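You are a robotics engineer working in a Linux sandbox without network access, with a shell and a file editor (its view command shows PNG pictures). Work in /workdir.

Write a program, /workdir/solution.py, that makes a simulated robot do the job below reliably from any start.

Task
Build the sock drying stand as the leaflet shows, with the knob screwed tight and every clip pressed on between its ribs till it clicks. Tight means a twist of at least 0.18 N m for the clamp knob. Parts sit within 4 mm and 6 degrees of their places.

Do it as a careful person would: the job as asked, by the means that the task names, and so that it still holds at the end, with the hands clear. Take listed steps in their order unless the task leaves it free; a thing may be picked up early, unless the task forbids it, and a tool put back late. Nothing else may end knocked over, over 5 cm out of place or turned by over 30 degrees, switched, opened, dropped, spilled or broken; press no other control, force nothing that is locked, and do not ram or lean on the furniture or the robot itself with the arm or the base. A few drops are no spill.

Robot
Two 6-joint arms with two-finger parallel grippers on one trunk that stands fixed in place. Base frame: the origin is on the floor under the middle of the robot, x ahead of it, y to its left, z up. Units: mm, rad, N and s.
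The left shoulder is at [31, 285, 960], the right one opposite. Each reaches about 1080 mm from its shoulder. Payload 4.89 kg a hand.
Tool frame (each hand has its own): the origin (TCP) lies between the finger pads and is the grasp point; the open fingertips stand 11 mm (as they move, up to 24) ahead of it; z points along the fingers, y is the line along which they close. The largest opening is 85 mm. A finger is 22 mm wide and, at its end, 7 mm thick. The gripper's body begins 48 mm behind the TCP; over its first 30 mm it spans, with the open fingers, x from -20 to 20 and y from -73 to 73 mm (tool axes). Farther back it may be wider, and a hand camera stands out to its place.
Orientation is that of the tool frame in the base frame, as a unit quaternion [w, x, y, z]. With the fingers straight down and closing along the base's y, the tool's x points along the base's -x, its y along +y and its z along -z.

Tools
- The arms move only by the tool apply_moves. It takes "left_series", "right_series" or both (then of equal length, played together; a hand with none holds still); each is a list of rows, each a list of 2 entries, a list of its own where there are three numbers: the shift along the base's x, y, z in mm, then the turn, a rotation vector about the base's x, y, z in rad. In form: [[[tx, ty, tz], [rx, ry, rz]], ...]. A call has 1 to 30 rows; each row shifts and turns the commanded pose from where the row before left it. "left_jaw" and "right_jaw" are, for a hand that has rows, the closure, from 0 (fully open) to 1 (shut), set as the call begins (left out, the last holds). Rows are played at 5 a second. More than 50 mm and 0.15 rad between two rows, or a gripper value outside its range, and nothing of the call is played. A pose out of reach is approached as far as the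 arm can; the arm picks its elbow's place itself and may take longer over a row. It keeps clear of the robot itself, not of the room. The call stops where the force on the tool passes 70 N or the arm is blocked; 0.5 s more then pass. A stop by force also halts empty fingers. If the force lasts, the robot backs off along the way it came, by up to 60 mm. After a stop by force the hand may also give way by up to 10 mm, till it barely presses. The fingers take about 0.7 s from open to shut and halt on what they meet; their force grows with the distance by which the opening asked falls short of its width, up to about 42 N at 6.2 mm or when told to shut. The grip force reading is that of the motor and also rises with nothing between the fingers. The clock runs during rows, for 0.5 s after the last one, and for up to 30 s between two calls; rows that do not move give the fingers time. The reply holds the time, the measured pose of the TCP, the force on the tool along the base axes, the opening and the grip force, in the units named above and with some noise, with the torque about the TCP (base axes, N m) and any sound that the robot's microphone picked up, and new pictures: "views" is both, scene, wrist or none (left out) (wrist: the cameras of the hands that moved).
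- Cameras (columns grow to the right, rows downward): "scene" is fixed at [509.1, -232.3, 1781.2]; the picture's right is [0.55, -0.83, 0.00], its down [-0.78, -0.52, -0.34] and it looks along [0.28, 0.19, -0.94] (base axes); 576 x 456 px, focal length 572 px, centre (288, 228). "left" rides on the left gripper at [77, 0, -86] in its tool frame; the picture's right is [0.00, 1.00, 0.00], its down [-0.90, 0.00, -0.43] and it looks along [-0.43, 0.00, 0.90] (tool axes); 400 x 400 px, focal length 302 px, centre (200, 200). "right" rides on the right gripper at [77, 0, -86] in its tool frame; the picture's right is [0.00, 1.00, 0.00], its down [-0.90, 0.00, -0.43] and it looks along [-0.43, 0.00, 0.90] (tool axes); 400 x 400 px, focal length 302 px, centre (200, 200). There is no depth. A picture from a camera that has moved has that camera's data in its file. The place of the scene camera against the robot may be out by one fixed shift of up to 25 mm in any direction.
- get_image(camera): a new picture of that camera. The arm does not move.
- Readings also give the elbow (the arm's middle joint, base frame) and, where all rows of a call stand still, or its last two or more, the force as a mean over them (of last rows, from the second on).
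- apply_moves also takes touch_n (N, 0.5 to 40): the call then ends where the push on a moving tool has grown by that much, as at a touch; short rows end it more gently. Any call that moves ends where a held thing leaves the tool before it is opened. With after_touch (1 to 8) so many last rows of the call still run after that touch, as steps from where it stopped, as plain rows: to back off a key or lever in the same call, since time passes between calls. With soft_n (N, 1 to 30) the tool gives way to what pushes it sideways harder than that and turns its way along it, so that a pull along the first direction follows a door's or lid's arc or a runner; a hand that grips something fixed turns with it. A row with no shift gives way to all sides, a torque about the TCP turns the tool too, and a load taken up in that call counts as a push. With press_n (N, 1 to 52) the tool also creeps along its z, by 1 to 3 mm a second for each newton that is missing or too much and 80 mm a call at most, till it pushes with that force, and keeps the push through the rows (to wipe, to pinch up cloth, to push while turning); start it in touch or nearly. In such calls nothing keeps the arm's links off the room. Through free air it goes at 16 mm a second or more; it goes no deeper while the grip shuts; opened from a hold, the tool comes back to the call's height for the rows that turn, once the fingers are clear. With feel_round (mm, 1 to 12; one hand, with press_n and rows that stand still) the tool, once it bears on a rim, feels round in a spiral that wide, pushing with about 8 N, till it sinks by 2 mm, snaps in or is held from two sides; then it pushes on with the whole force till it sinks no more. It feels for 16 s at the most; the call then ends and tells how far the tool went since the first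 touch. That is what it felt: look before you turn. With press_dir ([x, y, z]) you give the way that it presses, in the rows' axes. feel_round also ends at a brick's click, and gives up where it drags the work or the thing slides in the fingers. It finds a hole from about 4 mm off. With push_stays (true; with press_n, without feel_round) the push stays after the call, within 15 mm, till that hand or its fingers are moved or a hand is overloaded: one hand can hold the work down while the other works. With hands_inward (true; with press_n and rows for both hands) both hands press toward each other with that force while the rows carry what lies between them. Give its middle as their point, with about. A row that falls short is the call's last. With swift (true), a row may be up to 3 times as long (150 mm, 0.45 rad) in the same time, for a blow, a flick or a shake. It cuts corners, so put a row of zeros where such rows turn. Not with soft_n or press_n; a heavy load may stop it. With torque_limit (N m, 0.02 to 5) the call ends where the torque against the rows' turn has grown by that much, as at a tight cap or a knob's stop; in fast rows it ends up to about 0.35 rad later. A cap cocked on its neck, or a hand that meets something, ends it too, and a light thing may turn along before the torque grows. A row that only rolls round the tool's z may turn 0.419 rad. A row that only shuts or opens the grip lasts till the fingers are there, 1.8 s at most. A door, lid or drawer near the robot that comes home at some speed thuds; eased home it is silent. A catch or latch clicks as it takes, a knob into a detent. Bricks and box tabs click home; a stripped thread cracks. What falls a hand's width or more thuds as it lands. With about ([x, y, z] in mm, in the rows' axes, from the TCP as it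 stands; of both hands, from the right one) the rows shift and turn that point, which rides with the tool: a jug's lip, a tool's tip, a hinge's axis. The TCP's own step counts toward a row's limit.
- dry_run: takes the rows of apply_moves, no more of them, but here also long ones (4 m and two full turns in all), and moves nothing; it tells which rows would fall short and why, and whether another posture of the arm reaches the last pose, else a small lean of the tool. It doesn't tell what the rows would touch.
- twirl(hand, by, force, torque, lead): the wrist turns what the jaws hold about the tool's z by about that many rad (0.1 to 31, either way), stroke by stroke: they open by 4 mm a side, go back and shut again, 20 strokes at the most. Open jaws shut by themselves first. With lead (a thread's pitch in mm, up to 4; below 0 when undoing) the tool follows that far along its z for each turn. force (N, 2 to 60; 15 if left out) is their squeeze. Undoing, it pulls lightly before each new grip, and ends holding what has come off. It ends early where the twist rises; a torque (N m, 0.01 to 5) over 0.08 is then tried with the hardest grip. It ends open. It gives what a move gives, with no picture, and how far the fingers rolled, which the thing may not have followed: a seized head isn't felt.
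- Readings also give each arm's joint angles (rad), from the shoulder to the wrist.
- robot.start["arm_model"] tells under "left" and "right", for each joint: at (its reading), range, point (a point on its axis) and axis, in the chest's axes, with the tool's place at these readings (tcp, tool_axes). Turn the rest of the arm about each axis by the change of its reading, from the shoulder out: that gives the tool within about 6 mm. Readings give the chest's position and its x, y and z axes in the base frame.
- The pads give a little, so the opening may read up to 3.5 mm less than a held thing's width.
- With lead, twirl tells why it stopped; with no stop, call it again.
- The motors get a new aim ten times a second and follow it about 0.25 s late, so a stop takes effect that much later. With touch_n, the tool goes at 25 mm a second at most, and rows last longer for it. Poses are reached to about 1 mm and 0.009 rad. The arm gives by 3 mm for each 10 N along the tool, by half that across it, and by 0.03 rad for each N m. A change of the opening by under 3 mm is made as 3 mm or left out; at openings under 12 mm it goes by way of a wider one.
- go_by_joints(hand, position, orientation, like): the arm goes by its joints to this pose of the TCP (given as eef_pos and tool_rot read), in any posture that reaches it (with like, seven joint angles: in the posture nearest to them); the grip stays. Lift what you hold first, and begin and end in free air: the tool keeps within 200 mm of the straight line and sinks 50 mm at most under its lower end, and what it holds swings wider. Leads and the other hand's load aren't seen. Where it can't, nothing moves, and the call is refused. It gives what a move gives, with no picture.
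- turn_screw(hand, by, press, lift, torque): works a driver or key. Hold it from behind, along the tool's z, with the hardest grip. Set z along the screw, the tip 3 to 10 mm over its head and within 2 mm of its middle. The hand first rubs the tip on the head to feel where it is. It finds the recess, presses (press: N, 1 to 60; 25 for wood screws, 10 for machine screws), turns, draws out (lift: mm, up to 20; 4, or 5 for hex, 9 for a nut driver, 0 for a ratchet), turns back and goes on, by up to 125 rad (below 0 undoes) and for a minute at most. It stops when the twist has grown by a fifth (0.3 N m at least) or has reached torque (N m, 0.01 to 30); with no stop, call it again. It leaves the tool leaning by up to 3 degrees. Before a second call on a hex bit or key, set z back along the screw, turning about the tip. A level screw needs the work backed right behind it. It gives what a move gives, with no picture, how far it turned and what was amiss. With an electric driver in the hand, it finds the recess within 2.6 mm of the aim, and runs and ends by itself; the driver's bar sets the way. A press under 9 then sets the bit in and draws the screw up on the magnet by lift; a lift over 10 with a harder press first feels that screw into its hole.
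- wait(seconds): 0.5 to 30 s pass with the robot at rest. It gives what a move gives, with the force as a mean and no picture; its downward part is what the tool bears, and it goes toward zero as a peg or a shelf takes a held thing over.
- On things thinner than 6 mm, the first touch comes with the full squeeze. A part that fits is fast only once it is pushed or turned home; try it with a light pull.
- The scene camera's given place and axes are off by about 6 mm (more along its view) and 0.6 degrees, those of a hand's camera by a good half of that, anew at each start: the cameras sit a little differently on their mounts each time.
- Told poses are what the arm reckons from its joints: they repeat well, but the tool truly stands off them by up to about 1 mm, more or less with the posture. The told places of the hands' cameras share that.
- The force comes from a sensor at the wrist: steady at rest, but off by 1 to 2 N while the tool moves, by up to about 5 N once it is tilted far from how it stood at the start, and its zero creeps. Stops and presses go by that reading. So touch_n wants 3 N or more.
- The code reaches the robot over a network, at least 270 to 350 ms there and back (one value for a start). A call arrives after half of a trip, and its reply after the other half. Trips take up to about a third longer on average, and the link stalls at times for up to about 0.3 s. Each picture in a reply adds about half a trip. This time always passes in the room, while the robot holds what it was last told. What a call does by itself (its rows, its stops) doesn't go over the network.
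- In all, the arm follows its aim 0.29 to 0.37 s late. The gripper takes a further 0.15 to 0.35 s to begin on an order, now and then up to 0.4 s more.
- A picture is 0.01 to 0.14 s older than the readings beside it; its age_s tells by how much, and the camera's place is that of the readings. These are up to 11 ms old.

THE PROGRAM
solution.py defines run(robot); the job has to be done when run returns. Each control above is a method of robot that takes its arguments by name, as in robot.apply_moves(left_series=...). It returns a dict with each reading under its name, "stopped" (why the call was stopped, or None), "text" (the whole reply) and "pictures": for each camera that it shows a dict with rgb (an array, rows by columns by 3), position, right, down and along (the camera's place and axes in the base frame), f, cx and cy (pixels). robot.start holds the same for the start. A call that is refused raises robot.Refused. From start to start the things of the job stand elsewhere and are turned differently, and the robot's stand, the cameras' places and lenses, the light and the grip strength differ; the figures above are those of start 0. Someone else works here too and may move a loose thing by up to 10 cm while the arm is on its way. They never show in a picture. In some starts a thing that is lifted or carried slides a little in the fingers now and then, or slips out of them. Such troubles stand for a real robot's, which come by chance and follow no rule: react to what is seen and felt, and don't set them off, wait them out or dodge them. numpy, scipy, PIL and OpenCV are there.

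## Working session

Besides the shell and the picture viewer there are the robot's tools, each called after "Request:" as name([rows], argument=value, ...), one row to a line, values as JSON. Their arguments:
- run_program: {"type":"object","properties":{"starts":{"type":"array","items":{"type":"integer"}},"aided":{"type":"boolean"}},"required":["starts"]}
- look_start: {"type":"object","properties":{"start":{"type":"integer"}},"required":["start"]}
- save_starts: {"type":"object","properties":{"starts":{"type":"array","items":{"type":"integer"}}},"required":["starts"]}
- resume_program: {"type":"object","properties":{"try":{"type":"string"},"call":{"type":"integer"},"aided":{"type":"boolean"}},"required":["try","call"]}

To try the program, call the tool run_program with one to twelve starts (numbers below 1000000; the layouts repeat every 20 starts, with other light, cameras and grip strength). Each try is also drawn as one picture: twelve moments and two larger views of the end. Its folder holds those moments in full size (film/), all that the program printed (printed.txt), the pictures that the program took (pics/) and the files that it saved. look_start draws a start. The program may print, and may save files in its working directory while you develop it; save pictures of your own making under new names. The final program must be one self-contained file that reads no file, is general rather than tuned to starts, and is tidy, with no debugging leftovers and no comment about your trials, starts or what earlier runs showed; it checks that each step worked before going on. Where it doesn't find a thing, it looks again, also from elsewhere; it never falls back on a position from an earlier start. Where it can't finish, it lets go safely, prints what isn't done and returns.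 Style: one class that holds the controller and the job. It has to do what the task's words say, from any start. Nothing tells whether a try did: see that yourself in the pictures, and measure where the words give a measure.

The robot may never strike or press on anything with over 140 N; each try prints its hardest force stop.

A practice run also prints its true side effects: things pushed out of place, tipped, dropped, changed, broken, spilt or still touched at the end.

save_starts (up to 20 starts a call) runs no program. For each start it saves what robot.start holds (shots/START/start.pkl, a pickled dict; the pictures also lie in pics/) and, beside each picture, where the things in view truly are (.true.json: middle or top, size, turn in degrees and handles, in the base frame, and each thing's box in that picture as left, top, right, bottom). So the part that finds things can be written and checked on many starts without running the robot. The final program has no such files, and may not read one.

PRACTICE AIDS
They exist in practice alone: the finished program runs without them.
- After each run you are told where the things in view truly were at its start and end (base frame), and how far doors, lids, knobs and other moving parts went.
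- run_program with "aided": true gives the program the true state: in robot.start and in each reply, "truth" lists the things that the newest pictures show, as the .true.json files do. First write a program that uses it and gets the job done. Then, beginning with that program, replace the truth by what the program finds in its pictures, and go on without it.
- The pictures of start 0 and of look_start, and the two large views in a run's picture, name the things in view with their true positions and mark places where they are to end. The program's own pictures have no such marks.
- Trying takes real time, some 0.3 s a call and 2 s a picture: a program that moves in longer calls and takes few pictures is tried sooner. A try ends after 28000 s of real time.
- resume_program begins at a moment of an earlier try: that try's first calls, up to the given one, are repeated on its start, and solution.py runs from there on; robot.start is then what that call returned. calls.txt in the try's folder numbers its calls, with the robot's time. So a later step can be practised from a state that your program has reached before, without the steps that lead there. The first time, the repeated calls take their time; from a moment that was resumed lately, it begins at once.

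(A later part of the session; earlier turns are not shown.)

View /workdir/tmp/a.png

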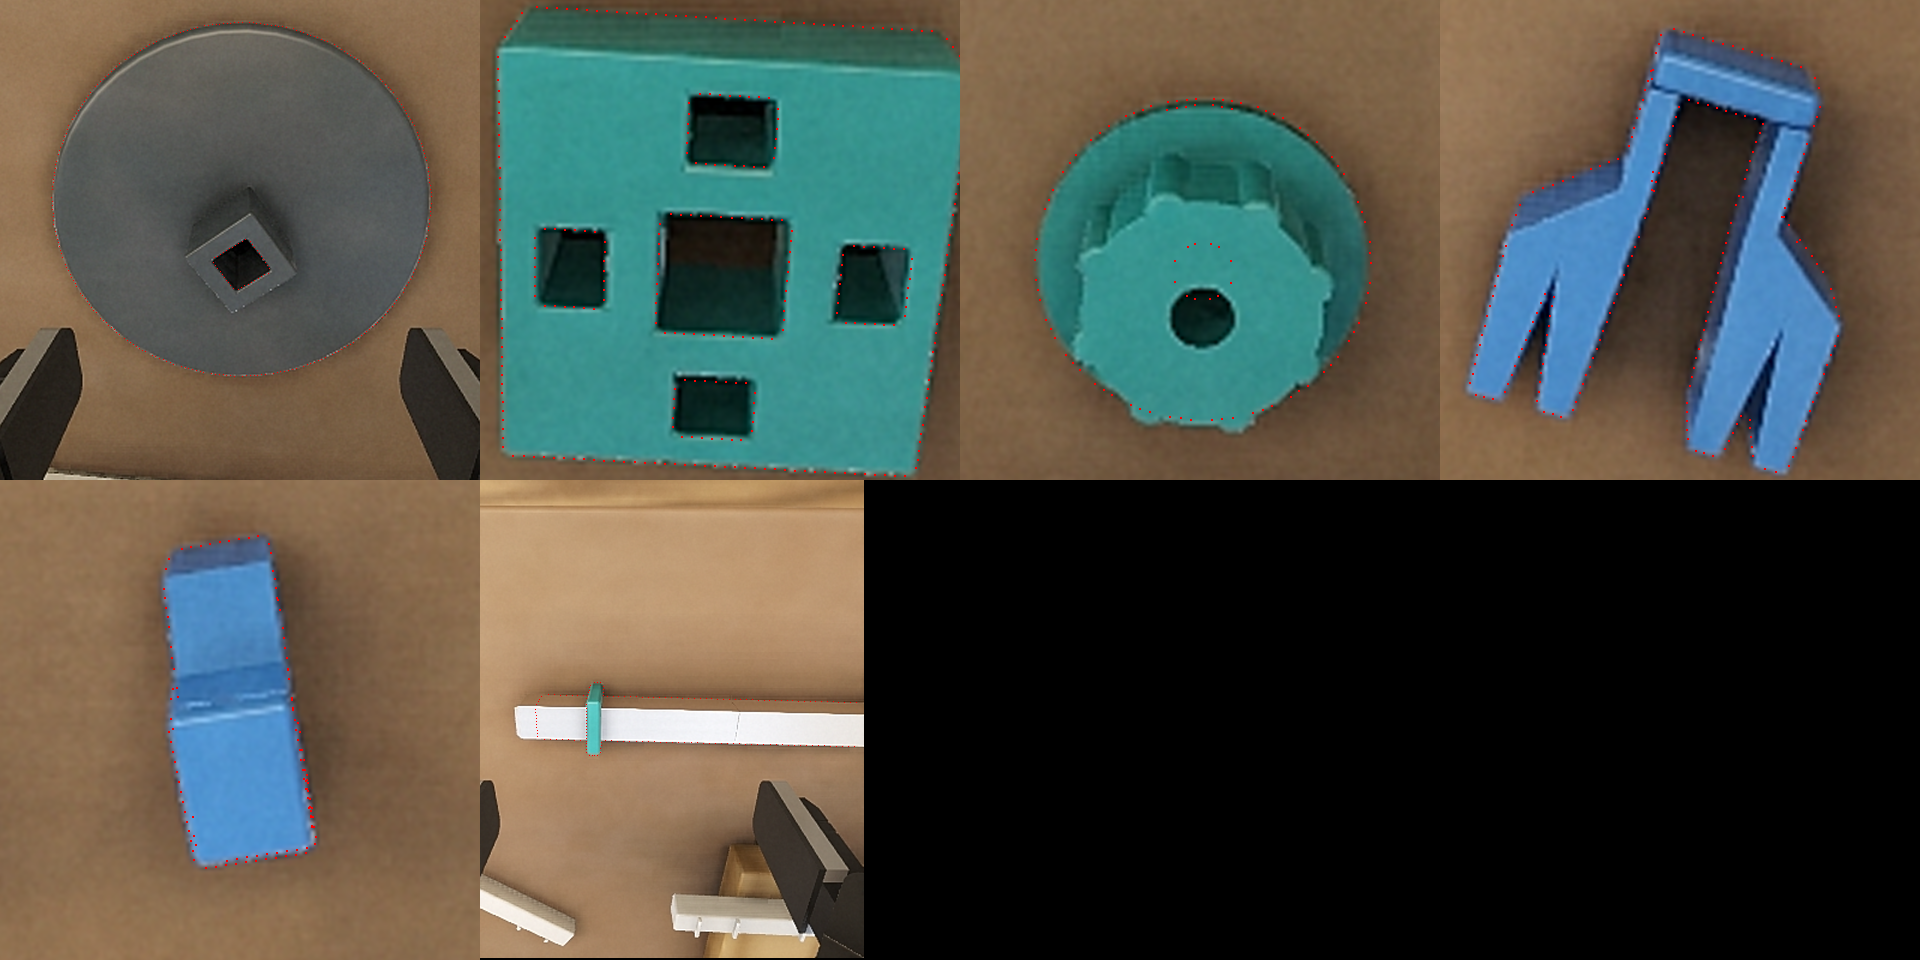

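```bash
cd /workdir; ls -la . src my tmp runs | head -120
```

```text
.:
total 48
drwxr-xr-x  9 agent agent 4096 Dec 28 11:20 .
drwxr-xr-x 22 root  root  4096 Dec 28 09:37 ..
drwxr-xr-x  2 agent agent 4096 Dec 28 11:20 my
drwxr-xr-x  2 agent agent 4096 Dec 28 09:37 pics
drwxr-xr-x 27 agent agent 4096 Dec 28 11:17 runs
drwxr-xr-x 22 agent agent 4096 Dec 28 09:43 shots
-rw-r--r--  1 agent agent 4310 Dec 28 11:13 solution.py
drwxr-xr-x  2 agent agent 4096 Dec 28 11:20 src
drwxr-xr-x  3 agent agent 4096 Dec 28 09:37 start0
drwxr-xr-x  2 agent agent 4096 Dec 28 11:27 tmp

my:
total 14216
drwxr-xr-x 2 agent agent    4096 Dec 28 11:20 .
drwxr-xr-x 9 agent agent    4096 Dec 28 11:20 ..
-rw-r--r-- 1 agent agent 3412682 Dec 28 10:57 a.png
-rw-r--r-- 1 agent agent  859876 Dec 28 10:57 b.png
-rw-r--r-- 1 agent agent    2958 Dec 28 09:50 base.py
-rw-r--r-- 1 agent agent    2217 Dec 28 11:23 dev.py
-rw-r--r-- 1 agent agent    1090 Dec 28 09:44 e1.py
-rw-r--r-- 1 agent agent    3639 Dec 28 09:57 e2.py
-rw-r--r-- 1 agent agent    1621 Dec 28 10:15 e3.py
-rw-r--r-- 1 agent agent    5324 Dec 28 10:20 e4.py
-rw-r--r-- 1 agent agent    1352 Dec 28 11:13 e5.py
-rw-r--r-- 1 agent agent     585 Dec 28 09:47 mont.py
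-rw-r--r-- 1 agent agent    1409 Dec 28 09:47 rect.py
-rw-r--r-- 1 agent agent 2252834 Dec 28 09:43 s0.png
-rw-r--r-- 1 agent agent 2387249 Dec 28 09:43 scenes0.png
-rw-r--r-- 1 agent agent 2313599 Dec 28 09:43 scenes1.png
-rw-r--r-- 1 agent agent 2439187 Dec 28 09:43 scenes2.png
-rw-r--r-- 1 agent agent  828903 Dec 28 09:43 scenes3.png

runs:
total 108
drwxr-xr-x 27 agent agent 4096 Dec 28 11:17 .
drwxr-xr-x  9 agent agent 4096 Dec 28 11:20 ..
drwxr-xr-x  3 agent agent 4096 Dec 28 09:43 002_start1
drwxr-xr-x  4 agent agent 4096 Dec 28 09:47 003_start0
drwxr-xr-x  4 agent agent 4096 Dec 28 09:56 004_start18
drwxr-xr-x  4 agent agent 4096 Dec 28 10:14 005_start18
drwxr-xr-x  4 agent agent 4096 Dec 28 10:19 006_start0
drwxr-xr-x  4 agent agent 4096 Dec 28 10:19 006_start11
drwxr-xr-x  4 agent agent 4096 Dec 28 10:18 006_start17
drwxr-xr-x  4 agent agent 4096 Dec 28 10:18 006_start4
drwxr-xr-x  4 agent agent 4096 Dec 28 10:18 006_start6
drwxr-xr-x  4 agent agent 4096 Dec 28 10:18 006_start9
drwxr-xr-x  4 agent agent 4096 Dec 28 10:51 007_start38
drwxr-xr-x  4 agent agent 4096 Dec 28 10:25 007_start58
drwxr-xr-x  4 agent agent 4096 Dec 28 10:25 007_start78
drwxr-xr-x  4 agent agent 4096 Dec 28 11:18 008_start20
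drwxr-xr-x  4 agent agent 4096 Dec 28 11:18 008_start21
drwxr-xr-x  4 agent agent 4096 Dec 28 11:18 008_start22
drwxr-xr-x  4 agent agent 4096 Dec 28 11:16 008_start23
drwxr-xr-x  4 agent agent 4096 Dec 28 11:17 008_start24
drwxr-xr-x  4 agent agent 4096 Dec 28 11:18 008_start25
drwxr-xr-x  4 agent agent 4096 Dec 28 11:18 008_start26
drwxr-xr-x  4 agent agent 4096 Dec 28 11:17 008_start27
drwxr-xr-x  4 agent agent 4096 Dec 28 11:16 008_start29
drwxr-xr-x  4 agent agent 4096 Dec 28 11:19 008_start32
drwxr-xr-x  4 agent agent 4096 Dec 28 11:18 008_start34
drwxr-xr-x  4 agent agent 4096 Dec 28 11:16 008_start37

src:
total 40
drwxr-xr-x 2 agent agent  4096 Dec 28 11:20 .
drwxr-xr-x 9 agent agent  4096 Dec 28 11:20 ..
-rw-r--r-- 1 agent agent  8095 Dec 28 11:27 a_geom.py
-rw-r--r-- 1 agent agent 20586 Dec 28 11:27 b_vision.py

tmp:
total 1368
drwxr-xr-x 2 agent agent    4096 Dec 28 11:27 .
drwxr-xr-x 9 agent agent    4096 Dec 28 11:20 ..
-rw-r--r-- 1 agent agent 1366008 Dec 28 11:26 a.png
-rw-r--r-- 1 agent agent     408 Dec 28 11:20 t1.py
-rw-r--r-- 1 agent agent     648 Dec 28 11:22 t2.py
-rw-r--r-- 1 agent agent    1372 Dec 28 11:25 t3.py
-rw-r--r-- 1 agent agent    1089 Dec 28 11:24 t4.py
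-rw-r--r-- 1 agent agent    1577 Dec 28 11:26 t5.py
-rw-r--r-- 1 agent agent    1347 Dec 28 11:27 t6.py
```

```bash
cd /workdir; cat src/a_geom.py
```

```text
"""Builds the sock drying stand of the leaflet.

Foot, pole, hub, four arms, knob, blue clips on the inner slots, yellow clips on the outer ones.
Every thing is a model of convex solids that is fitted to the hand cameras' pictures.  A planner
chooses hands and grasps, with a set-down or a handover where one grasp will not do.
Lengths are in mm, angles in rad, and poses are 4 x 4 matrices in the base frame.
"""
import functools
import itertools
from types import SimpleNamespace as Record

import cv2
import numpy as np
from scipy.spatial import ConvexHull
from scipy.spatial.transform import Rotation

cv2.setNumThreads(1)

# ---------------------------------------------------------------------------- geometry

X, Y, Z = np.eye(3)
QUARTER = np.pi / 2
DEGREE = np.pi / 180
TABLE = 740.0
HANDS = ("left", "right")
norm = np.linalg.norm


def turn(vector):
    return cv2.Rodrigues(np.array(vector, float))[0]


def turn_between(start, end):
    """The rotation vector, in base axes, that turns one pose into another."""
    return Rotation.from_matrix(end[:3, :3] @ start[:3, :3].T).as_rotvec()


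def pose(place=(0, 0, 0), rotation=(0, 0, 0)):
    """A pose from a place and a rotation vector or matrix."""
    result = np.eye(4)
    result[:3, :3] = rotation if np.ndim(rotation) == 2 else turn(rotation)
    result[:3, 3] = place
    return result


def shifted(start, shift):
    return pose(start[:3, 3] + shift, start[:3, :3])


def inverse(at):
    return pose(-at[:3, 3] @ at[:3, :3], at[:3, :3].T)


def placed(at, points):
    return np.asarray(points, float) @ at[:3, :3].T + at[:3, 3]


def unit(vector):
    return vector / norm(vector, axis=-1, keepdims=True)


def tool_axes(pointing, closing):
    return np.column_stack([np.cross(closing, pointing), closing, pointing])


def box(xs, ys, zs):
    return np.array(list(itertools.product(xs, ys, zs)), float)


def square(half, zs):
    return box((-half, half), (-half, half), zs)


def drum(radius, zs, sides):
    angles = np.arange(sides) * 2 * np.pi / sides
    return np.array([(radius * np.cos(a), radius * np.sin(a), z) for z in zs for a in angles])


def slab(half, outline):
    """A solid of an outline in (y, z) that reaches equally far to both sides along x."""
    return np.array([(x, y, z) for x in (-half, half) for y, z in outline], float)


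def rectangle(x, y, half_x, half_y, z):
    return np.array([(x + a * half_x, y + b * half_y, z)
                     for a, b in ((1, 1), (-1, 1), (-1, -1), (1, -1))], float)


def make_shape(solids, rims=()):
    """A union of convex solids (colour, corners), with the rims (colour, loop, facing) of holes.

    Each edge keeps the two planes that meet in it and a point on its near side.  A rim's
    second plane faces no camera, so that it counts as an outline whenever its face is seen.
    """
    planes, edges = [], []
    for colour, corners in solids:
        faces = ConvexHull(corners).equations
        faces = faces[np.unique(faces.round(3) + 0.0, axis=0, return_index=True)[1]]
        planes.append(faces)
        touches = np.abs(corners @ faces[:, :3].T + faces[:, 3]) < 1e-2
        for i, j in zip(*np.nonzero(np.triu(touches.astype(int) @ touches.T > 1, 1))):
            first, second = faces[touches[i] & touches[j]][:2]
            edges.append((corners[i], corners[j], first, second, corners.mean(0), colour, False))
    for colour, loop, facing in rims:
        for a, b in zip(loop, np.roll(loop, -1, 0)):
            edges.append((a, b, np.append(facing, -facing @ a), (0, 0, 0, -1),
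                          a + b - loop.mean(0), colour, True))
    most = max(map(len, planes))
    corners = np.vstack([points for _, points in solids])
    middle = (corners.min(0) + corners.max(0)) / 2
    names = ("a", "b", "first", "second", "near", "colour", "rim")
    return Record(
        colours=np.array([colour for colour, _ in solids]), corners=corners,
        splits=np.cumsum([len(points) for _, points in solids])[:-1],
        planes=np.array([np.pad(faces, ((0, most - len(faces)), (0, 0)), "edge") for faces in planes]),
        edges=Record(**dict(zip(names, map(np.array, zip(*edges))))),
        middle=middle, radius=norm(corners - middle, axis=1).max())


def distance_to(thing, points):
    """A lower bound of each point's distance from a thing, negative within it."""
    local = placed(inverse(thing.pose), points)
    planes = thing.shape.planes
    return (planes[..., :3] @ local.T + planes[..., 3:]).max(1).min(0)


def middle_of(thing):
    return placed(thing.pose, thing.shape.middle)


# ---------------------------------------------------------------------------- the things

BATTEN_TOP = 24.0
DISC_TOP = 11.0


def clip_shape(colour):
    leg = ([(6.5, 34), (10.5, 34), (10.5, 48), (6.5, 48)],
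           [(8.5, 0), (13.4, 0), (15.8, 23), (15.8, 29.76), (10.5, 34), (6.5, 34), (6.5, 30)],
           [(18.3, 0), (23, 0), (23, 24), (15.8, 29.76), (15.8, 23)])
    return make_shape([(colour, box((-8, 8), (-10.5, 10.5), (48, 53)))]
                      + [(colour, slab(8, [(side * y, z) for y, z in outline]))
                         for outline in leg for side in (1, -1)])


SHAPES = dict(
    foot=make_shape([("grey", drum(85, (0, DISC_TOP), 32)), ("grey", square(16, (DISC_TOP, 44)))],
                    [("grey", rectangle(0, 0, 8.5, 8.5, 44), Z)]),
    pole=make_shape([("mirror", square(8, (0, 201))), ("steel", drum(4, (201, 231), 8)),
                     ("white", box((-8.1, -7.9), (-8, 8), (0, 201))),
                     ("teal", square(13, (32, 38))), ("teal", square(13, (172, 178)))]),
    hub=make_shape([("teal", square(29, (0, 24)))],
                   [("teal", rectangle(*hole, z), facing) for z, facing in ((24, Z), (0, -Z))
                    for hole in ((0, 0, 8.5, 8.5), (20, 0, 4.5, 5.5), (-20, 0, 4.5, 5.5),
                                 (0, 20, 5.5, 4.5), (0, -20, 5.5, 4.5))]),
    arm=make_shape([("white", box((-6, 130), (-6, 6), (0, 14))),
                    ("white", np.vstack([box((-4, 4), (-5, 5), (0, -16)), box((-2.5, 2.5), (-3.5, 3.5), (-20,))]))]
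                   + [("white", box((x - 1, x + 1), (-6, 6), (14, 17))) for x in (41.7, 62.2, 98, 118.3)]),
    knob=make_shape([("teal", drum(22, (0, 4), 24)), ("teal", drum(16, (4, 22), 24))]
                    + [("teal", box((-17.8, 17.8), (-1.8, 1.8), (4, 22)) @ turn(k * QUARTER / 2 * Z)) for k in range(4)],
                    [("teal", drum(4.25, (z,), 8), facing) for z, facing in ((22, Z), (0, -Z))]),
    blue=clip_shape("blue"),
    yellow=clip_shape("yellow"),
    batten=make_shape([("tan", box((-32, 32), (-80, 80), (0, BATTEN_TOP)))]),
    leaflet=make_shape([("white", np.vstack([box((0, 200), (-210, 210), (0,)), box((100,), (-210, 210), (266,))]))]))


def make_thing(kind, at):
    return Record(kind=kind, shape=SHAPES[kind], pose=at, seated=False)


def lying(kind, rotation):
    """The pose of a part that is so turned and lies on the table, its middle over the origin."""
    shape, at = SHAPES[kind], pose(rotation=rotation)
    x, y, _ = placed(at, shape.middle)
    return shifted(at, (-x, -y, TABLE - placed(at, shape.corners)[:, 2].min()))


def fingertip(opening):
    """How far the fingertips stand ahead of the TCP."""
    return np.sqrt(57.1 ** 2 - (opening / 2 - 4.9) ** 2) - 32.5


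@functools.lru_cache(maxsize=None)
def gripper_shape(opening):
    """The fingers as they hide things from the hand's own camera."""
    inner, tip = opening / 2, fingertip(opening)
    outlines = ((11, [(inner, tip), (inner + 7.5, tip), (inner + 7.5, tip - 37.5), (inner, tip - 37.5)]),
                (9, [(inner + 7, tip - 2), (inner + 16, tip - 12), (inner + 18, tip - 37), (inner + 7, tip - 37)]),
                (15, [(inner + 1, tip - 36), (inner + 18, tip - 28), (inner + 33, tip - 50), (inner + 1, tip - 52)]),
                (21, [(inner + 1, tip - 42), (inner + 33, tip - 46), (74, -78), (60, -100), (5, -100), (5, -85)]))
    return make_shape([("dark", slab(half, [(side * y, z) for y, z in outline]))
                       for half, outline in outlines for side in (1, -1)])
```

```bash
cd /workdir; cat src/b_vision.py
```

```text
# ---------------------------------------------------------------------------- vision

# How far a fit may shift (mm) and turn (rad) a thing from where it is thought to be.
ON_TABLE = (15, 15, 0.05, 1e-3, 1e-3, 0.3)
SEEN_BEFORE = (2.5, 2.5, 0.05, 1e-3, 1e-3, 0.04)
LEANING = (15, 15, 4, 0.1, 0.1, 0.3)
IN_HAND = (2.0, 0.3, 2.0, 0.005, 0.04, 0.005)

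PADS = make_shape([("dark", np.array([(x, side * y, z) for y in (42.5, 44.5) for x, z in
                                      ((11, -27), (11, 7.5), (8.5, 10), (-8.5, 10), (-11, 7.5), (-11, -27))]))
                   for side in (1, -1)])


def rest(kind, rotation, headings, period=2 * np.pi, usual=True, lift=0.0):
    """One way for a thing to lie on a level top, at evenly spread headings."""
    return Record(usual=usual, poses=[pose(lift * Z, Z * period * k / headings) @ lying(kind, rotation)
                                      for k in range(headings)])


def clip_rests(kind):
    return [rest(kind, 0 * X, 12, np.pi), rest(kind, QUARTER * Y, 24),
            rest(kind, np.pi * X, 12, np.pi, usual=False), rest(kind, QUARTER * X, 24, usual=False)]


RESTS = dict(
    foot=[rest("foot", 0 * X, 6, QUARTER)],
    batten=[rest("batten", 0 * X, 24, np.pi)],
    hub=[rest("hub", 0 * X, 9, QUARTER), rest("hub", QUARTER * X, 12, np.pi, usual=False)],
    pole=[rest("pole", QUARTER * Y, 72)],
    knob=[rest("knob", 0 * X, 3, QUARTER / 2), rest("knob", np.pi * X, 1, usual=False),
          rest("knob", -103 * DEGREE * X, 18, usual=False)],
    arm=[rest("arm", QUARTER * X, 48), rest("arm", -QUARTER * X, 48), rest("arm", 8.9 * DEGREE * Y, 48),
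         rest("arm", np.pi * X, 48, usual=False)],
    blue=clip_rests("blue"), yellow=clip_rests("yellow"))
ACROSS_BATTEN = rest("arm", 0 * X, 48, lift=-20)
LEAST_AREA = dict(foot=6000, batten=2000, hub=900, pole=1100, knob=450, arm=550, blue=300, yellow=300)
SUPPORTS = dict(batten=BATTEN_TOP, foot=DISC_TOP)


def ramp(values, low, high):
    return np.clip((values - low) / (high - low), 0, 1)


def colour_maps(rgb):
    """How far each pixel is of each colour (0 to 1), with the table's brown as the reference."""
    log = np.log(cv2.GaussianBlur(rgb, (0, 0), 0.6) + 4)
    red, blue, light = log[..., 0] - log[..., 1], log[..., 2] - log[..., 1], log.mean(2)
    for least_red, most_blue in ((0.05, -0.08), (0.12, -0.17)):
        brown = (red > least_red) & (blue < most_blue) & (blue > -0.6) & (light > 4.3)
        if brown.sum() > 2000:
            red, blue = red - np.median(red[brown]) + 0.2, blue - np.median(blue[brown]) - 0.26
    light = light - (np.median(light[brown]) if brown.sum() > 2000 else 5.0)
    warmth, yellowness = (red - blue) / 0.46, -1.3 * red - blue
    lit = ramp(light, -1.5, -1.1)
    cool = ramp(-red, 0.1, 0.22) * lit
    bluish = ramp((blue + 0.26) / np.maximum(0.2 - red, 0.05), 0.45, 0.58)
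    neutral = ramp(warmth, 0.7, 0.45) * (1 - cool)
    return dict(
        blue=ramp(blue - red, 0.1, 0.28) * bluish * lit, teal=cool * (1 - bluish),
        yellow=ramp(yellowness, 0.24, 0.4) * ramp(-blue, 0.3, 0.45) * lit,
        white=neutral * ramp(light + 0.3 * warmth, 0.1, 0.25), steel=neutral,
        grey=neutral * ramp(warmth, 0.55, 0.3) * ramp(light, 0.45, 0.25),
        tan=ramp(yellowness + 0.4 * np.maximum(light, 0), 0.08, 0.16) * ramp(warmth, 0.5, 0.7) * ramp(light, -0.4, -0.2),
        dark=ramp(light, -0.3, -0.7))


def make_view(picture, tool, opening, mount):
    """A hand camera's picture; mount is what that camera's told place lacks, in tool axes."""
    rgb = np.asarray(picture["rgb"], np.float32)
    return Record(
        rgb=rgb, size=rgb.shape[:2], maps=colour_maps(rgb), focal=picture["f"],
        eye=np.array(picture["position"], float) + tool[:3, :3] @ mount,
        axes=np.array([picture[name] for name in ("right", "down", "along")], float),
        centre=np.array([picture["cx"], picture["cy"]]) - 0.5,
        gripper=Record(shape=gripper_shape(round(opening)), pose=tool))


def project(view, points):
    local = (points - view.eye) @ view.axes.T
    return view.centre + view.focal * local[..., :2] / np.maximum(local[..., 2:], 5)


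def rays(view, pixels):
    return unit((pixels - view.centre) / view.focal @ view.axes[:2] + view.axes[2])


def at_height(view, pixels, z):
    """Where the rays of these pixels come down to a height."""
    along = rays(view, pixels)
    return view.eye + along * (z - view.eye[2]) / np.minimum(along[..., 2:], -0.05)


def sample(image, pixels):
    """An image's values between its pixels, at an array of rows of places."""
    pixels = pixels.astype(np.float32)
    return cv2.remap(image, pixels[..., 0], pixels[..., 1], cv2.INTER_LINEAR, borderMode=cv2.BORDER_REPLICATE)


def silhouette(view, shape, at, colour=None):
    """The mask of a shape in a view, or of its solids of one colour."""
    mask = np.zeros(view.size, np.uint8)
    pixels = np.round(np.clip(project(view, placed(at, shape.corners)), -3000, 3000) * 16).astype(np.int32)
    for corners, own_colour in zip(np.split(pixels, shape.splits), shape.colours):
        if colour in (None, own_colour):
            cv2.fillConvexPoly(mask, cv2.convexHull(corners), 1, shift=4)
    return mask


def first_hits(view, pixels, things):
    """The distance, the colour and the thing's index of what the ray of each pixel meets first."""
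    along = rays(view, pixels)
    depth, colour, owner = np.full(len(along), np.inf), np.full(len(along), "", "U8"), np.full(len(along), -1)
    for index, thing in enumerate(things):
        way = middle_of(thing) - view.eye
        near = np.nonzero(way @ way - np.maximum(along @ way, 0) ** 2 < thing.shape.radius ** 2)[0]
        if len(near):
            planes = thing.shape.planes
            slope = planes[..., :3] @ (along[near] @ thing.pose[:3, :3]).T + 1e-9
            reach = -(planes @ np.append(placed(inverse(thing.pose), view.eye), 1))[..., None] / slope
            enter = np.where(slope < 0, reach, 0).max(1)
            enter[enter >= np.where(slope > 0, reach, np.inf).min(1)] = np.inf
            nearer = enter.min(0) < depth[near]
            hit = near[nearer]
            depth[hit], owner[hit] = enter.min(0)[nearer], index
            colour[hit] = thing.shape.colours[enter.argmin(0)[nearer]]
    return depth, colour, owner


def outline(view, thing, others, without=()):
    """Points along those edges of a thing that should show, with their outward normals in the view."""
    edges = thing.shape.edges
    eye = np.append(placed(inverse(thing.pose), view.eye), 1)
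    a, b, near = project(view, placed(thing.pose, [edges.a, edges.b, edges.near]))
    shows = ((edges.first @ eye > 0) != (edges.second @ eye > 0)) & np.isin(edges.colour, ("mirror", "steel", *without), invert=True)
    counts = np.where(shows, np.clip((norm(b - a, axis=1) - 1) // 2.5, 0, 70), 0).astype(int)
    edge = np.repeat(np.arange(len(counts)), counts)
    share = (np.arange(len(edge)) - (np.cumsum(counts) - counts)[edge] + 1) / (counts[edge] + 1)
    points = edges.a[edge] + share[:, None] * (edges.b - edges.a)[edge]
    world = placed(thing.pose, points)
    pixels, normals = project(view, world), unit((b - a)[edge][:, ::-1] * (1, -1))
    normals *= np.sign(((pixels - near[edge]) * normals).sum(1))[:, None]
    colours, rim = edges.colour[edge], edges.rim[edge]
    depth, colour, owner = (values.reshape(2, -1) for values in first_hits(
        view, np.vstack([pixels - normals, pixels + 2 * normals]), [thing, *others]))
    keep = ((owner[0] == 0) & (colour[0] == colours) & (rim | (colour[1] != colours))
            & (depth[1] > norm(world - view.eye, axis=1) - 4)
            & (np.minimum(pixels, np.array(view.size[::-1]) - 1 - pixels).min(1) > 3))
    return Record(points=points[keep], pixels=pixels[keep], normals=normals[keep],
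                  colours=colours[keep], rim=rim[keep])


def edge_offsets(view, line, reach):
    """How far out along each normal the picture's edge lies (px), and how clear it is (0 to 1)."""
    steps = np.arange(-reach - 2, reach + 2.1, 0.5)
    spots = line.pixels[:, None] + steps[:, None] * line.normals[:, None]
    aside = 0.6 * (line.normals[:, ::-1] * (1, -1))[:, None]
    rgb = (sample(view.rgb, spots + aside) + sample(view.rgb, spots - aside)) / 2
    within = np.zeros(spots.shape[:2])
    for colour in set(line.colours):
        within[line.colours == colour] = sample(view.maps[colour], spots[line.colours == colour])
    if line.rim.any():
        light = rgb[line.rim].mean(2)
        within[line.rim] *= ramp(light / (np.percentile(light * within[line.rim], 75) + 1), 0.55, 0.85)
    slope = norm(rgb[:, 5:-3] - rgb[:, 3:-5], axis=2)
    leaves = np.clip(within[:, :-8] - within[:, 8:], 0, 1)
    steps = steps[4:-4]
    merit = np.sqrt(slope) * (0.1 + leaves) * (1 - 0.4 * (steps / reach) ** 2)
    merit[:, 1:-1] *= (slope[:, 1:-1] >= slope[:, :-2]) & (slope[:, 1:-1] >= slope[:, 2:])
    best, row = merit[:, 1:-1].argmax(1) + 1, np.arange(len(merit))
    before, peak, after = (slope[row, best + k] for k in (-1, 0, 1))
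    offsets = steps[best] + 0.25 * (after - before) / np.maximum(2 * peak - before - after, 1e-3)
    return offsets, ramp(peak, 3, 12) * (0.15 + 0.85 * leaves[row, best]) * (merit[row, best] > 0)


def fit(view, thing, others, spread, frame=None, reaches=(7, 4, 2.5, 2), without=()):
    """Moves a thing's edges onto those of the picture, as far as spread allows in frame's axes.

    Returns the pose, the share of its edge points that found their edge, and their number.
    """
    frame = pose(middle_of(thing)) if frame is None else frame
    stiffness = np.diag(1 / np.array([*spread, 0.4]) ** 2)
    change, moved = np.zeros(7), Record(shape=thing.shape, pose=thing.pose)
    for reach in reaches:
        line = outline(view, moved, others, without)
        if len(line.points) < 8:
            return Record(pose=thing.pose, share=0.0, count=0)
        offsets, clarity = edge_offsets(view, line, reach)
        wanted = (line.pixels * line.normals).sum(1) + offsets
        for scale in reach * np.array([1, 0.5, 0.3, 0.3]):
            world = placed(moved.pose, line.points)
            pixels = project(view, world)
            misses = wanted - (pixels * line.normals).sum(1) - change[6]
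            lean = ((pixels - view.centre) * line.normals).sum(1, keepdims=True)
            pull = ((view.focal * line.normals @ view.axes[:2] - lean * view.axes[2])
                    / ((world - view.eye) @ view.axes[2])[:, None])
            slopes = np.column_stack([pull @ frame[:3, :3], np.cross(world - frame[:3, 3], pull) @ frame[:3, :3],
                                      np.ones(len(pull))])
            weighted = slopes.T * (0.7 * clarity / (1 + (misses / scale) ** 2))
            change += np.linalg.solve(weighted @ slopes + stiffness, weighted @ misses - stiffness @ change)
            moved.pose = frame @ pose(change[:3], change[3:6]) @ inverse(frame) @ thing.pose
    found = ramp(clarity, 0.1, 0.4) * ramp(np.abs(misses), 1.6, 0.8)
    return Record(pose=moved.pose, share=np.average(found, weights=1 + 2 * line.rim), count=len(found))


def mount_error(view):
    """What a camera's told place lacks (tool axes), from where it sees its open fingers' pads."""
    tool, best = view.gripper.pose, None
    for guess in [0 * X, *box((-4, 4), (-3, 3), (-6, 6))]:
        pads = Record(shape=PADS, pose=tool @ pose(guess))
        result = fit(view, pads, [], (6, 6, 6, 1e-3, 1e-3, 1e-3), tool, (14, 8, 4, 2, 2))
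        if best is None or result.share > best.share:
            best = result
        if best.share > 0.8:
            break
    return -(inverse(tool) @ best.pose)[:3, 3], best.share


def evidence(view, kind, others):
    """For each colour of a kind: 1 where a pixel has it, -1 where not, 0 where other things may be."""
    hidden = silhouette(view, view.gripper.shape, view.gripper.pose)
    for other in others:
        if other.kind not in SUPPORTS:
            hidden |= silhouette(view, other.shape, other.pose)
    hidden = cv2.dilate(hidden, np.ones((5, 5), np.uint8))
    doubt = np.max([view.maps[colour] for colour in ("blue", "yellow", "teal", "white", "dark")], 0)
    if kind == "batten":
        hidden |= cv2.dilate((view.maps["white"] > 0.5).astype(np.uint8), np.ones((5, 5), np.uint8))
    return {colour: (1 - hidden) * (view.maps[colour] - (1 - view.maps[colour]) * (1 - 0.7 * doubt))
            for colour in set(SHAPES[kind].colours) - {"mirror"}}


def support_under(point, others, margin=0.0):
    """The batten or the foot, if one of them lies under a point."""
    for other in others:
        if other.kind in SUPPORTS and distance_to(other, [(*point[:2], TABLE + 0.01)])[0] < margin:
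            return other
    return None


def guesses(view, kind, maps, pixel, others):
    """For each way of resting, the poses near a pixel whose silhouettes cover the most evidence."""
    shape, spot = SHAPES[kind], at_height(view, pixel, TABLE + 12)
    rests = [(None, way) for way in RESTS[kind]]
    support = support_under(spot, others, 0.7 * shape.radius) if kind not in SUPPORTS else None
    if support:
        rests += [(support, way) for way in RESTS[kind] + [ACROSS_BATTEN] * (kind == "arm" and support.kind == "batten")]
    axes = tool_axes(unit(spot - view.eye), unit(np.cross(spot - view.eye, view.axes[0]))).T
    per_mm, half = min(0.7, 50 / shape.radius), 1.1 * shape.radius
    small, large = (Record(eye=view.eye, axes=axes, focal=per_mm * norm(spot - view.eye),
                           size=(2 * reach + 1,) * 2, centre=np.full(2, reach))
                    for reach in (int(half * per_mm), int(1.8 * half * per_mm)))
    grid = project(view, view.eye + 100 * rays(large, np.indices(large.size)[::-1].transpose(1, 2, 0)))
    seen = np.minimum(grid, np.array(view.size[::-1]) - 1 - grid).min(2) >= 0
    windows = {colour: sample(cv2.GaussianBlur(values, (3, 3), 0), grid) * seen for colour, values in maps.items()}
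    kept = []
    for support, way in rests:
        scored = []
        for at in way.poses:
            middle = placed(at, shape.middle) + (SUPPORTS[support.kind] * Z if support else 0)
            at = shifted(at, at_height(view, pixel, middle[2]) - placed(at, shape.middle))
            scores = sum(cv2.matchTemplate(window, silhouette(small, shape, at, colour).astype(np.float32),
                                           cv2.TM_CCORR) for colour, window in windows.items())
            _, score, _, corner = cv2.minMaxLoc(scores)
            place = at_height(large, corner + small.centre, middle[2])
            if kind in SUPPORTS or support_under(place, others) is support:
                scored.append((score, way.usual, shifted(at, place - placed(at, shape.middle))))
        chosen = []
        for option in sorted(scored, key=lambda option: -option[0]):
            apart = all(norm(turn_between(option[2], other[2])) > 0.6 for other in chosen)
            if len(way.poses) < 7 or apart and len(chosen) < 2:
                chosen.append(option)
        kept += chosen
    best = max([option[0] for option in kept], default=0)
    return [(usual, at) for score, usual, at in kept if score > 0.55 * best]


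def coverage(view, maps, thing):
    """The evidence that a thing's silhouette covers, and all that it could, in square mm."""
    pixels = np.argwhere(silhouette(view, thing.shape, thing.pose))[:, ::-1]
    stride = 1 + len(pixels) // 3000
    pixels = pixels[::stride]
    colours = first_hits(view, pixels, [thing])[1]
    values = np.concatenate([maps[colour][tuple(pixels[colours == colour].T[::-1])] for colour in maps])
    return np.array([values.sum(), np.abs(values).sum()]) * stride * (norm(middle_of(thing) - view.eye) / view.focal) ** 2


def judge(views, all_maps, kind, at, others):
    """Fits a guess to the first view and weighs it against the evidence and the edges of them all."""
    thing, covered, edges = make_thing(kind, at), np.zeros(2), np.zeros(2)
    for view, maps in zip(views, all_maps):
        if view is views[0]:
            result = fit(view, thing, [view.gripper, *others], ON_TABLE)
            thing.pose = result.pose
            thing.seen = coverage(view, maps, thing)[1]
        elif np.abs(project(view, middle_of(thing)) - view.centre).max() < 210:
            result = fit(view, thing, [view.gripper, *others], SEEN_BEFORE, reaches=(5, 2.5, 2))
        else:
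            continue
        covered += coverage(view, maps, make_thing(kind, result.pose))
        edges += result.count * np.array([result.share, 1])
    thing.fill, thing.share = covered[0] / max(covered[1], 1), edges[0] / max(edges[1], 1)
    thing.score = covered[0] * thing.share
    return thing


def seeds(view, maps, kind):
    """The middles of the patches where a kind may lie, each with its promise and its mask."""
    mask = (np.max([maps[colour] for colour in maps if colour != "steel"], 0) > 0.3).astype(np.uint8)
    unseen = np.pad(np.abs(list(maps.values())).max(0)[2:-2, 2:-2] < 1e-6, 2, constant_values=True)
    unseen = cv2.dilate(unseen.astype(np.uint8), np.ones((5, 5), np.uint8))
    count, labels, stats, middles = cv2.connectedComponentsWithStats(mask)
    cut = np.bincount(labels[unseen > 0], minlength=count)
    for label in range(1, count):
        spot = at_height(view, middles[label], TABLE + 12)
        area = stats[label, cv2.CC_STAT_AREA] * (norm(spot - view.eye) / view.focal) ** 2
        if area > LEAST_AREA[kind] and 540 < spot[0] < 1230 and abs(spot[1]) < 750:
            patch = labels == label
            if kind != "pole" or (maps["teal"][patch] > 0.3).sum() > 15:
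                promise = min(area / LEAST_AREA[kind], 3) - cut[label] / 10 - norm(middles[label] - view.centre) / 200
                yield promise, middles[label], patch


def find(views, kind, others, count, near=None, within=np.inf):
    """Finds up to so many things of a kind, besides the others, that lie at rest in the views."""
    found, rejected = [], [np.zeros(view.size, bool) for view in views]
    for _ in range(count + 5):
        if len(found) == count:
            break
        all_maps = [evidence(view, kind, others + found) for view in views]
        options = []
        for index, view in enumerate(views):
            for promise, pixel, patch in seeds(view, all_maps[index], kind):
                way = 0 if near is None else norm(at_height(view, pixel, near[2]) - near)
                if rejected[index][patch].mean() < 0.5 and way < within:
                    options.append((promise - way / 5, index, pixel, patch))
        if not options:
            break
        _, index, pixel, patch = max(options, key=lambda option: option[0])
        order = [index] + [k for k in range(len(views)) if k != index]
        judged = [(judge([views[k] for k in order], [all_maps[k] for k in order], kind, at, others + found), usual)
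                  for usual, at in guesses(views[index], kind, all_maps[index], pixel, others + found)]
        best = max(judged, key=lambda pair: pair[0].score * (1 if pair[1] else 0.85), default=[None])[0]
        if best and best.fill > 0.45 and best.share > 0.5 and best.seen > LEAST_AREA[kind]:
            found.append(best)
        else:
            rejected[index] |= patch
    return found


def find_leaflet(views):
    """The leaflet, from the longest straight white edge that faces the robot; views look away from it."""
    points = []
    for view in views:
        free = cv2.dilate(silhouette(view, view.gripper.shape, view.gripper.pose), np.ones((9, 9), np.uint8)) == 0
        pale = view.maps["steel"] > 0.5
        rows, columns = np.nonzero(pale[1:] & ~pale[:-1] & free[1:])
        points.append(at_height(view, np.column_stack([columns, rows + 1.0]), TABLE)[:, :2])
    points = np.unique(np.round(np.vstack(points) / 3) * 3, axis=0)
    points = points[(points[:, 0] > 800) & (points[:, 0] < 1200) & (np.abs(points[:, 1]) < 650)]
    best, most = None, 50
    for heading in np.arange(-45, 46) * DEGREE:
        depth, side = (points @ turn(heading * Z)[:2, :2]).T
        cells = np.histogram2d(depth, side, (np.arange(300, 1500, 3), np.arange(-1400, 1400, 4)))[0]
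        cells = cv2.dilate((cells > 0).astype(np.float32), np.ones((3, 1), np.uint8))
        votes = cv2.GaussianBlur(cv2.boxFilter(cells, -1, (105, 1), normalize=False), (9, 3), 0)
        _, score, _, (column, row) = cv2.minMaxLoc(votes)
        if score > most:
            best, most = pose(rotation=heading * Z) @ pose((301.5 + 3 * row, 4 * column - 1398, TABLE)), score
    return None if best is None else make_thing("leaflet", best)
```

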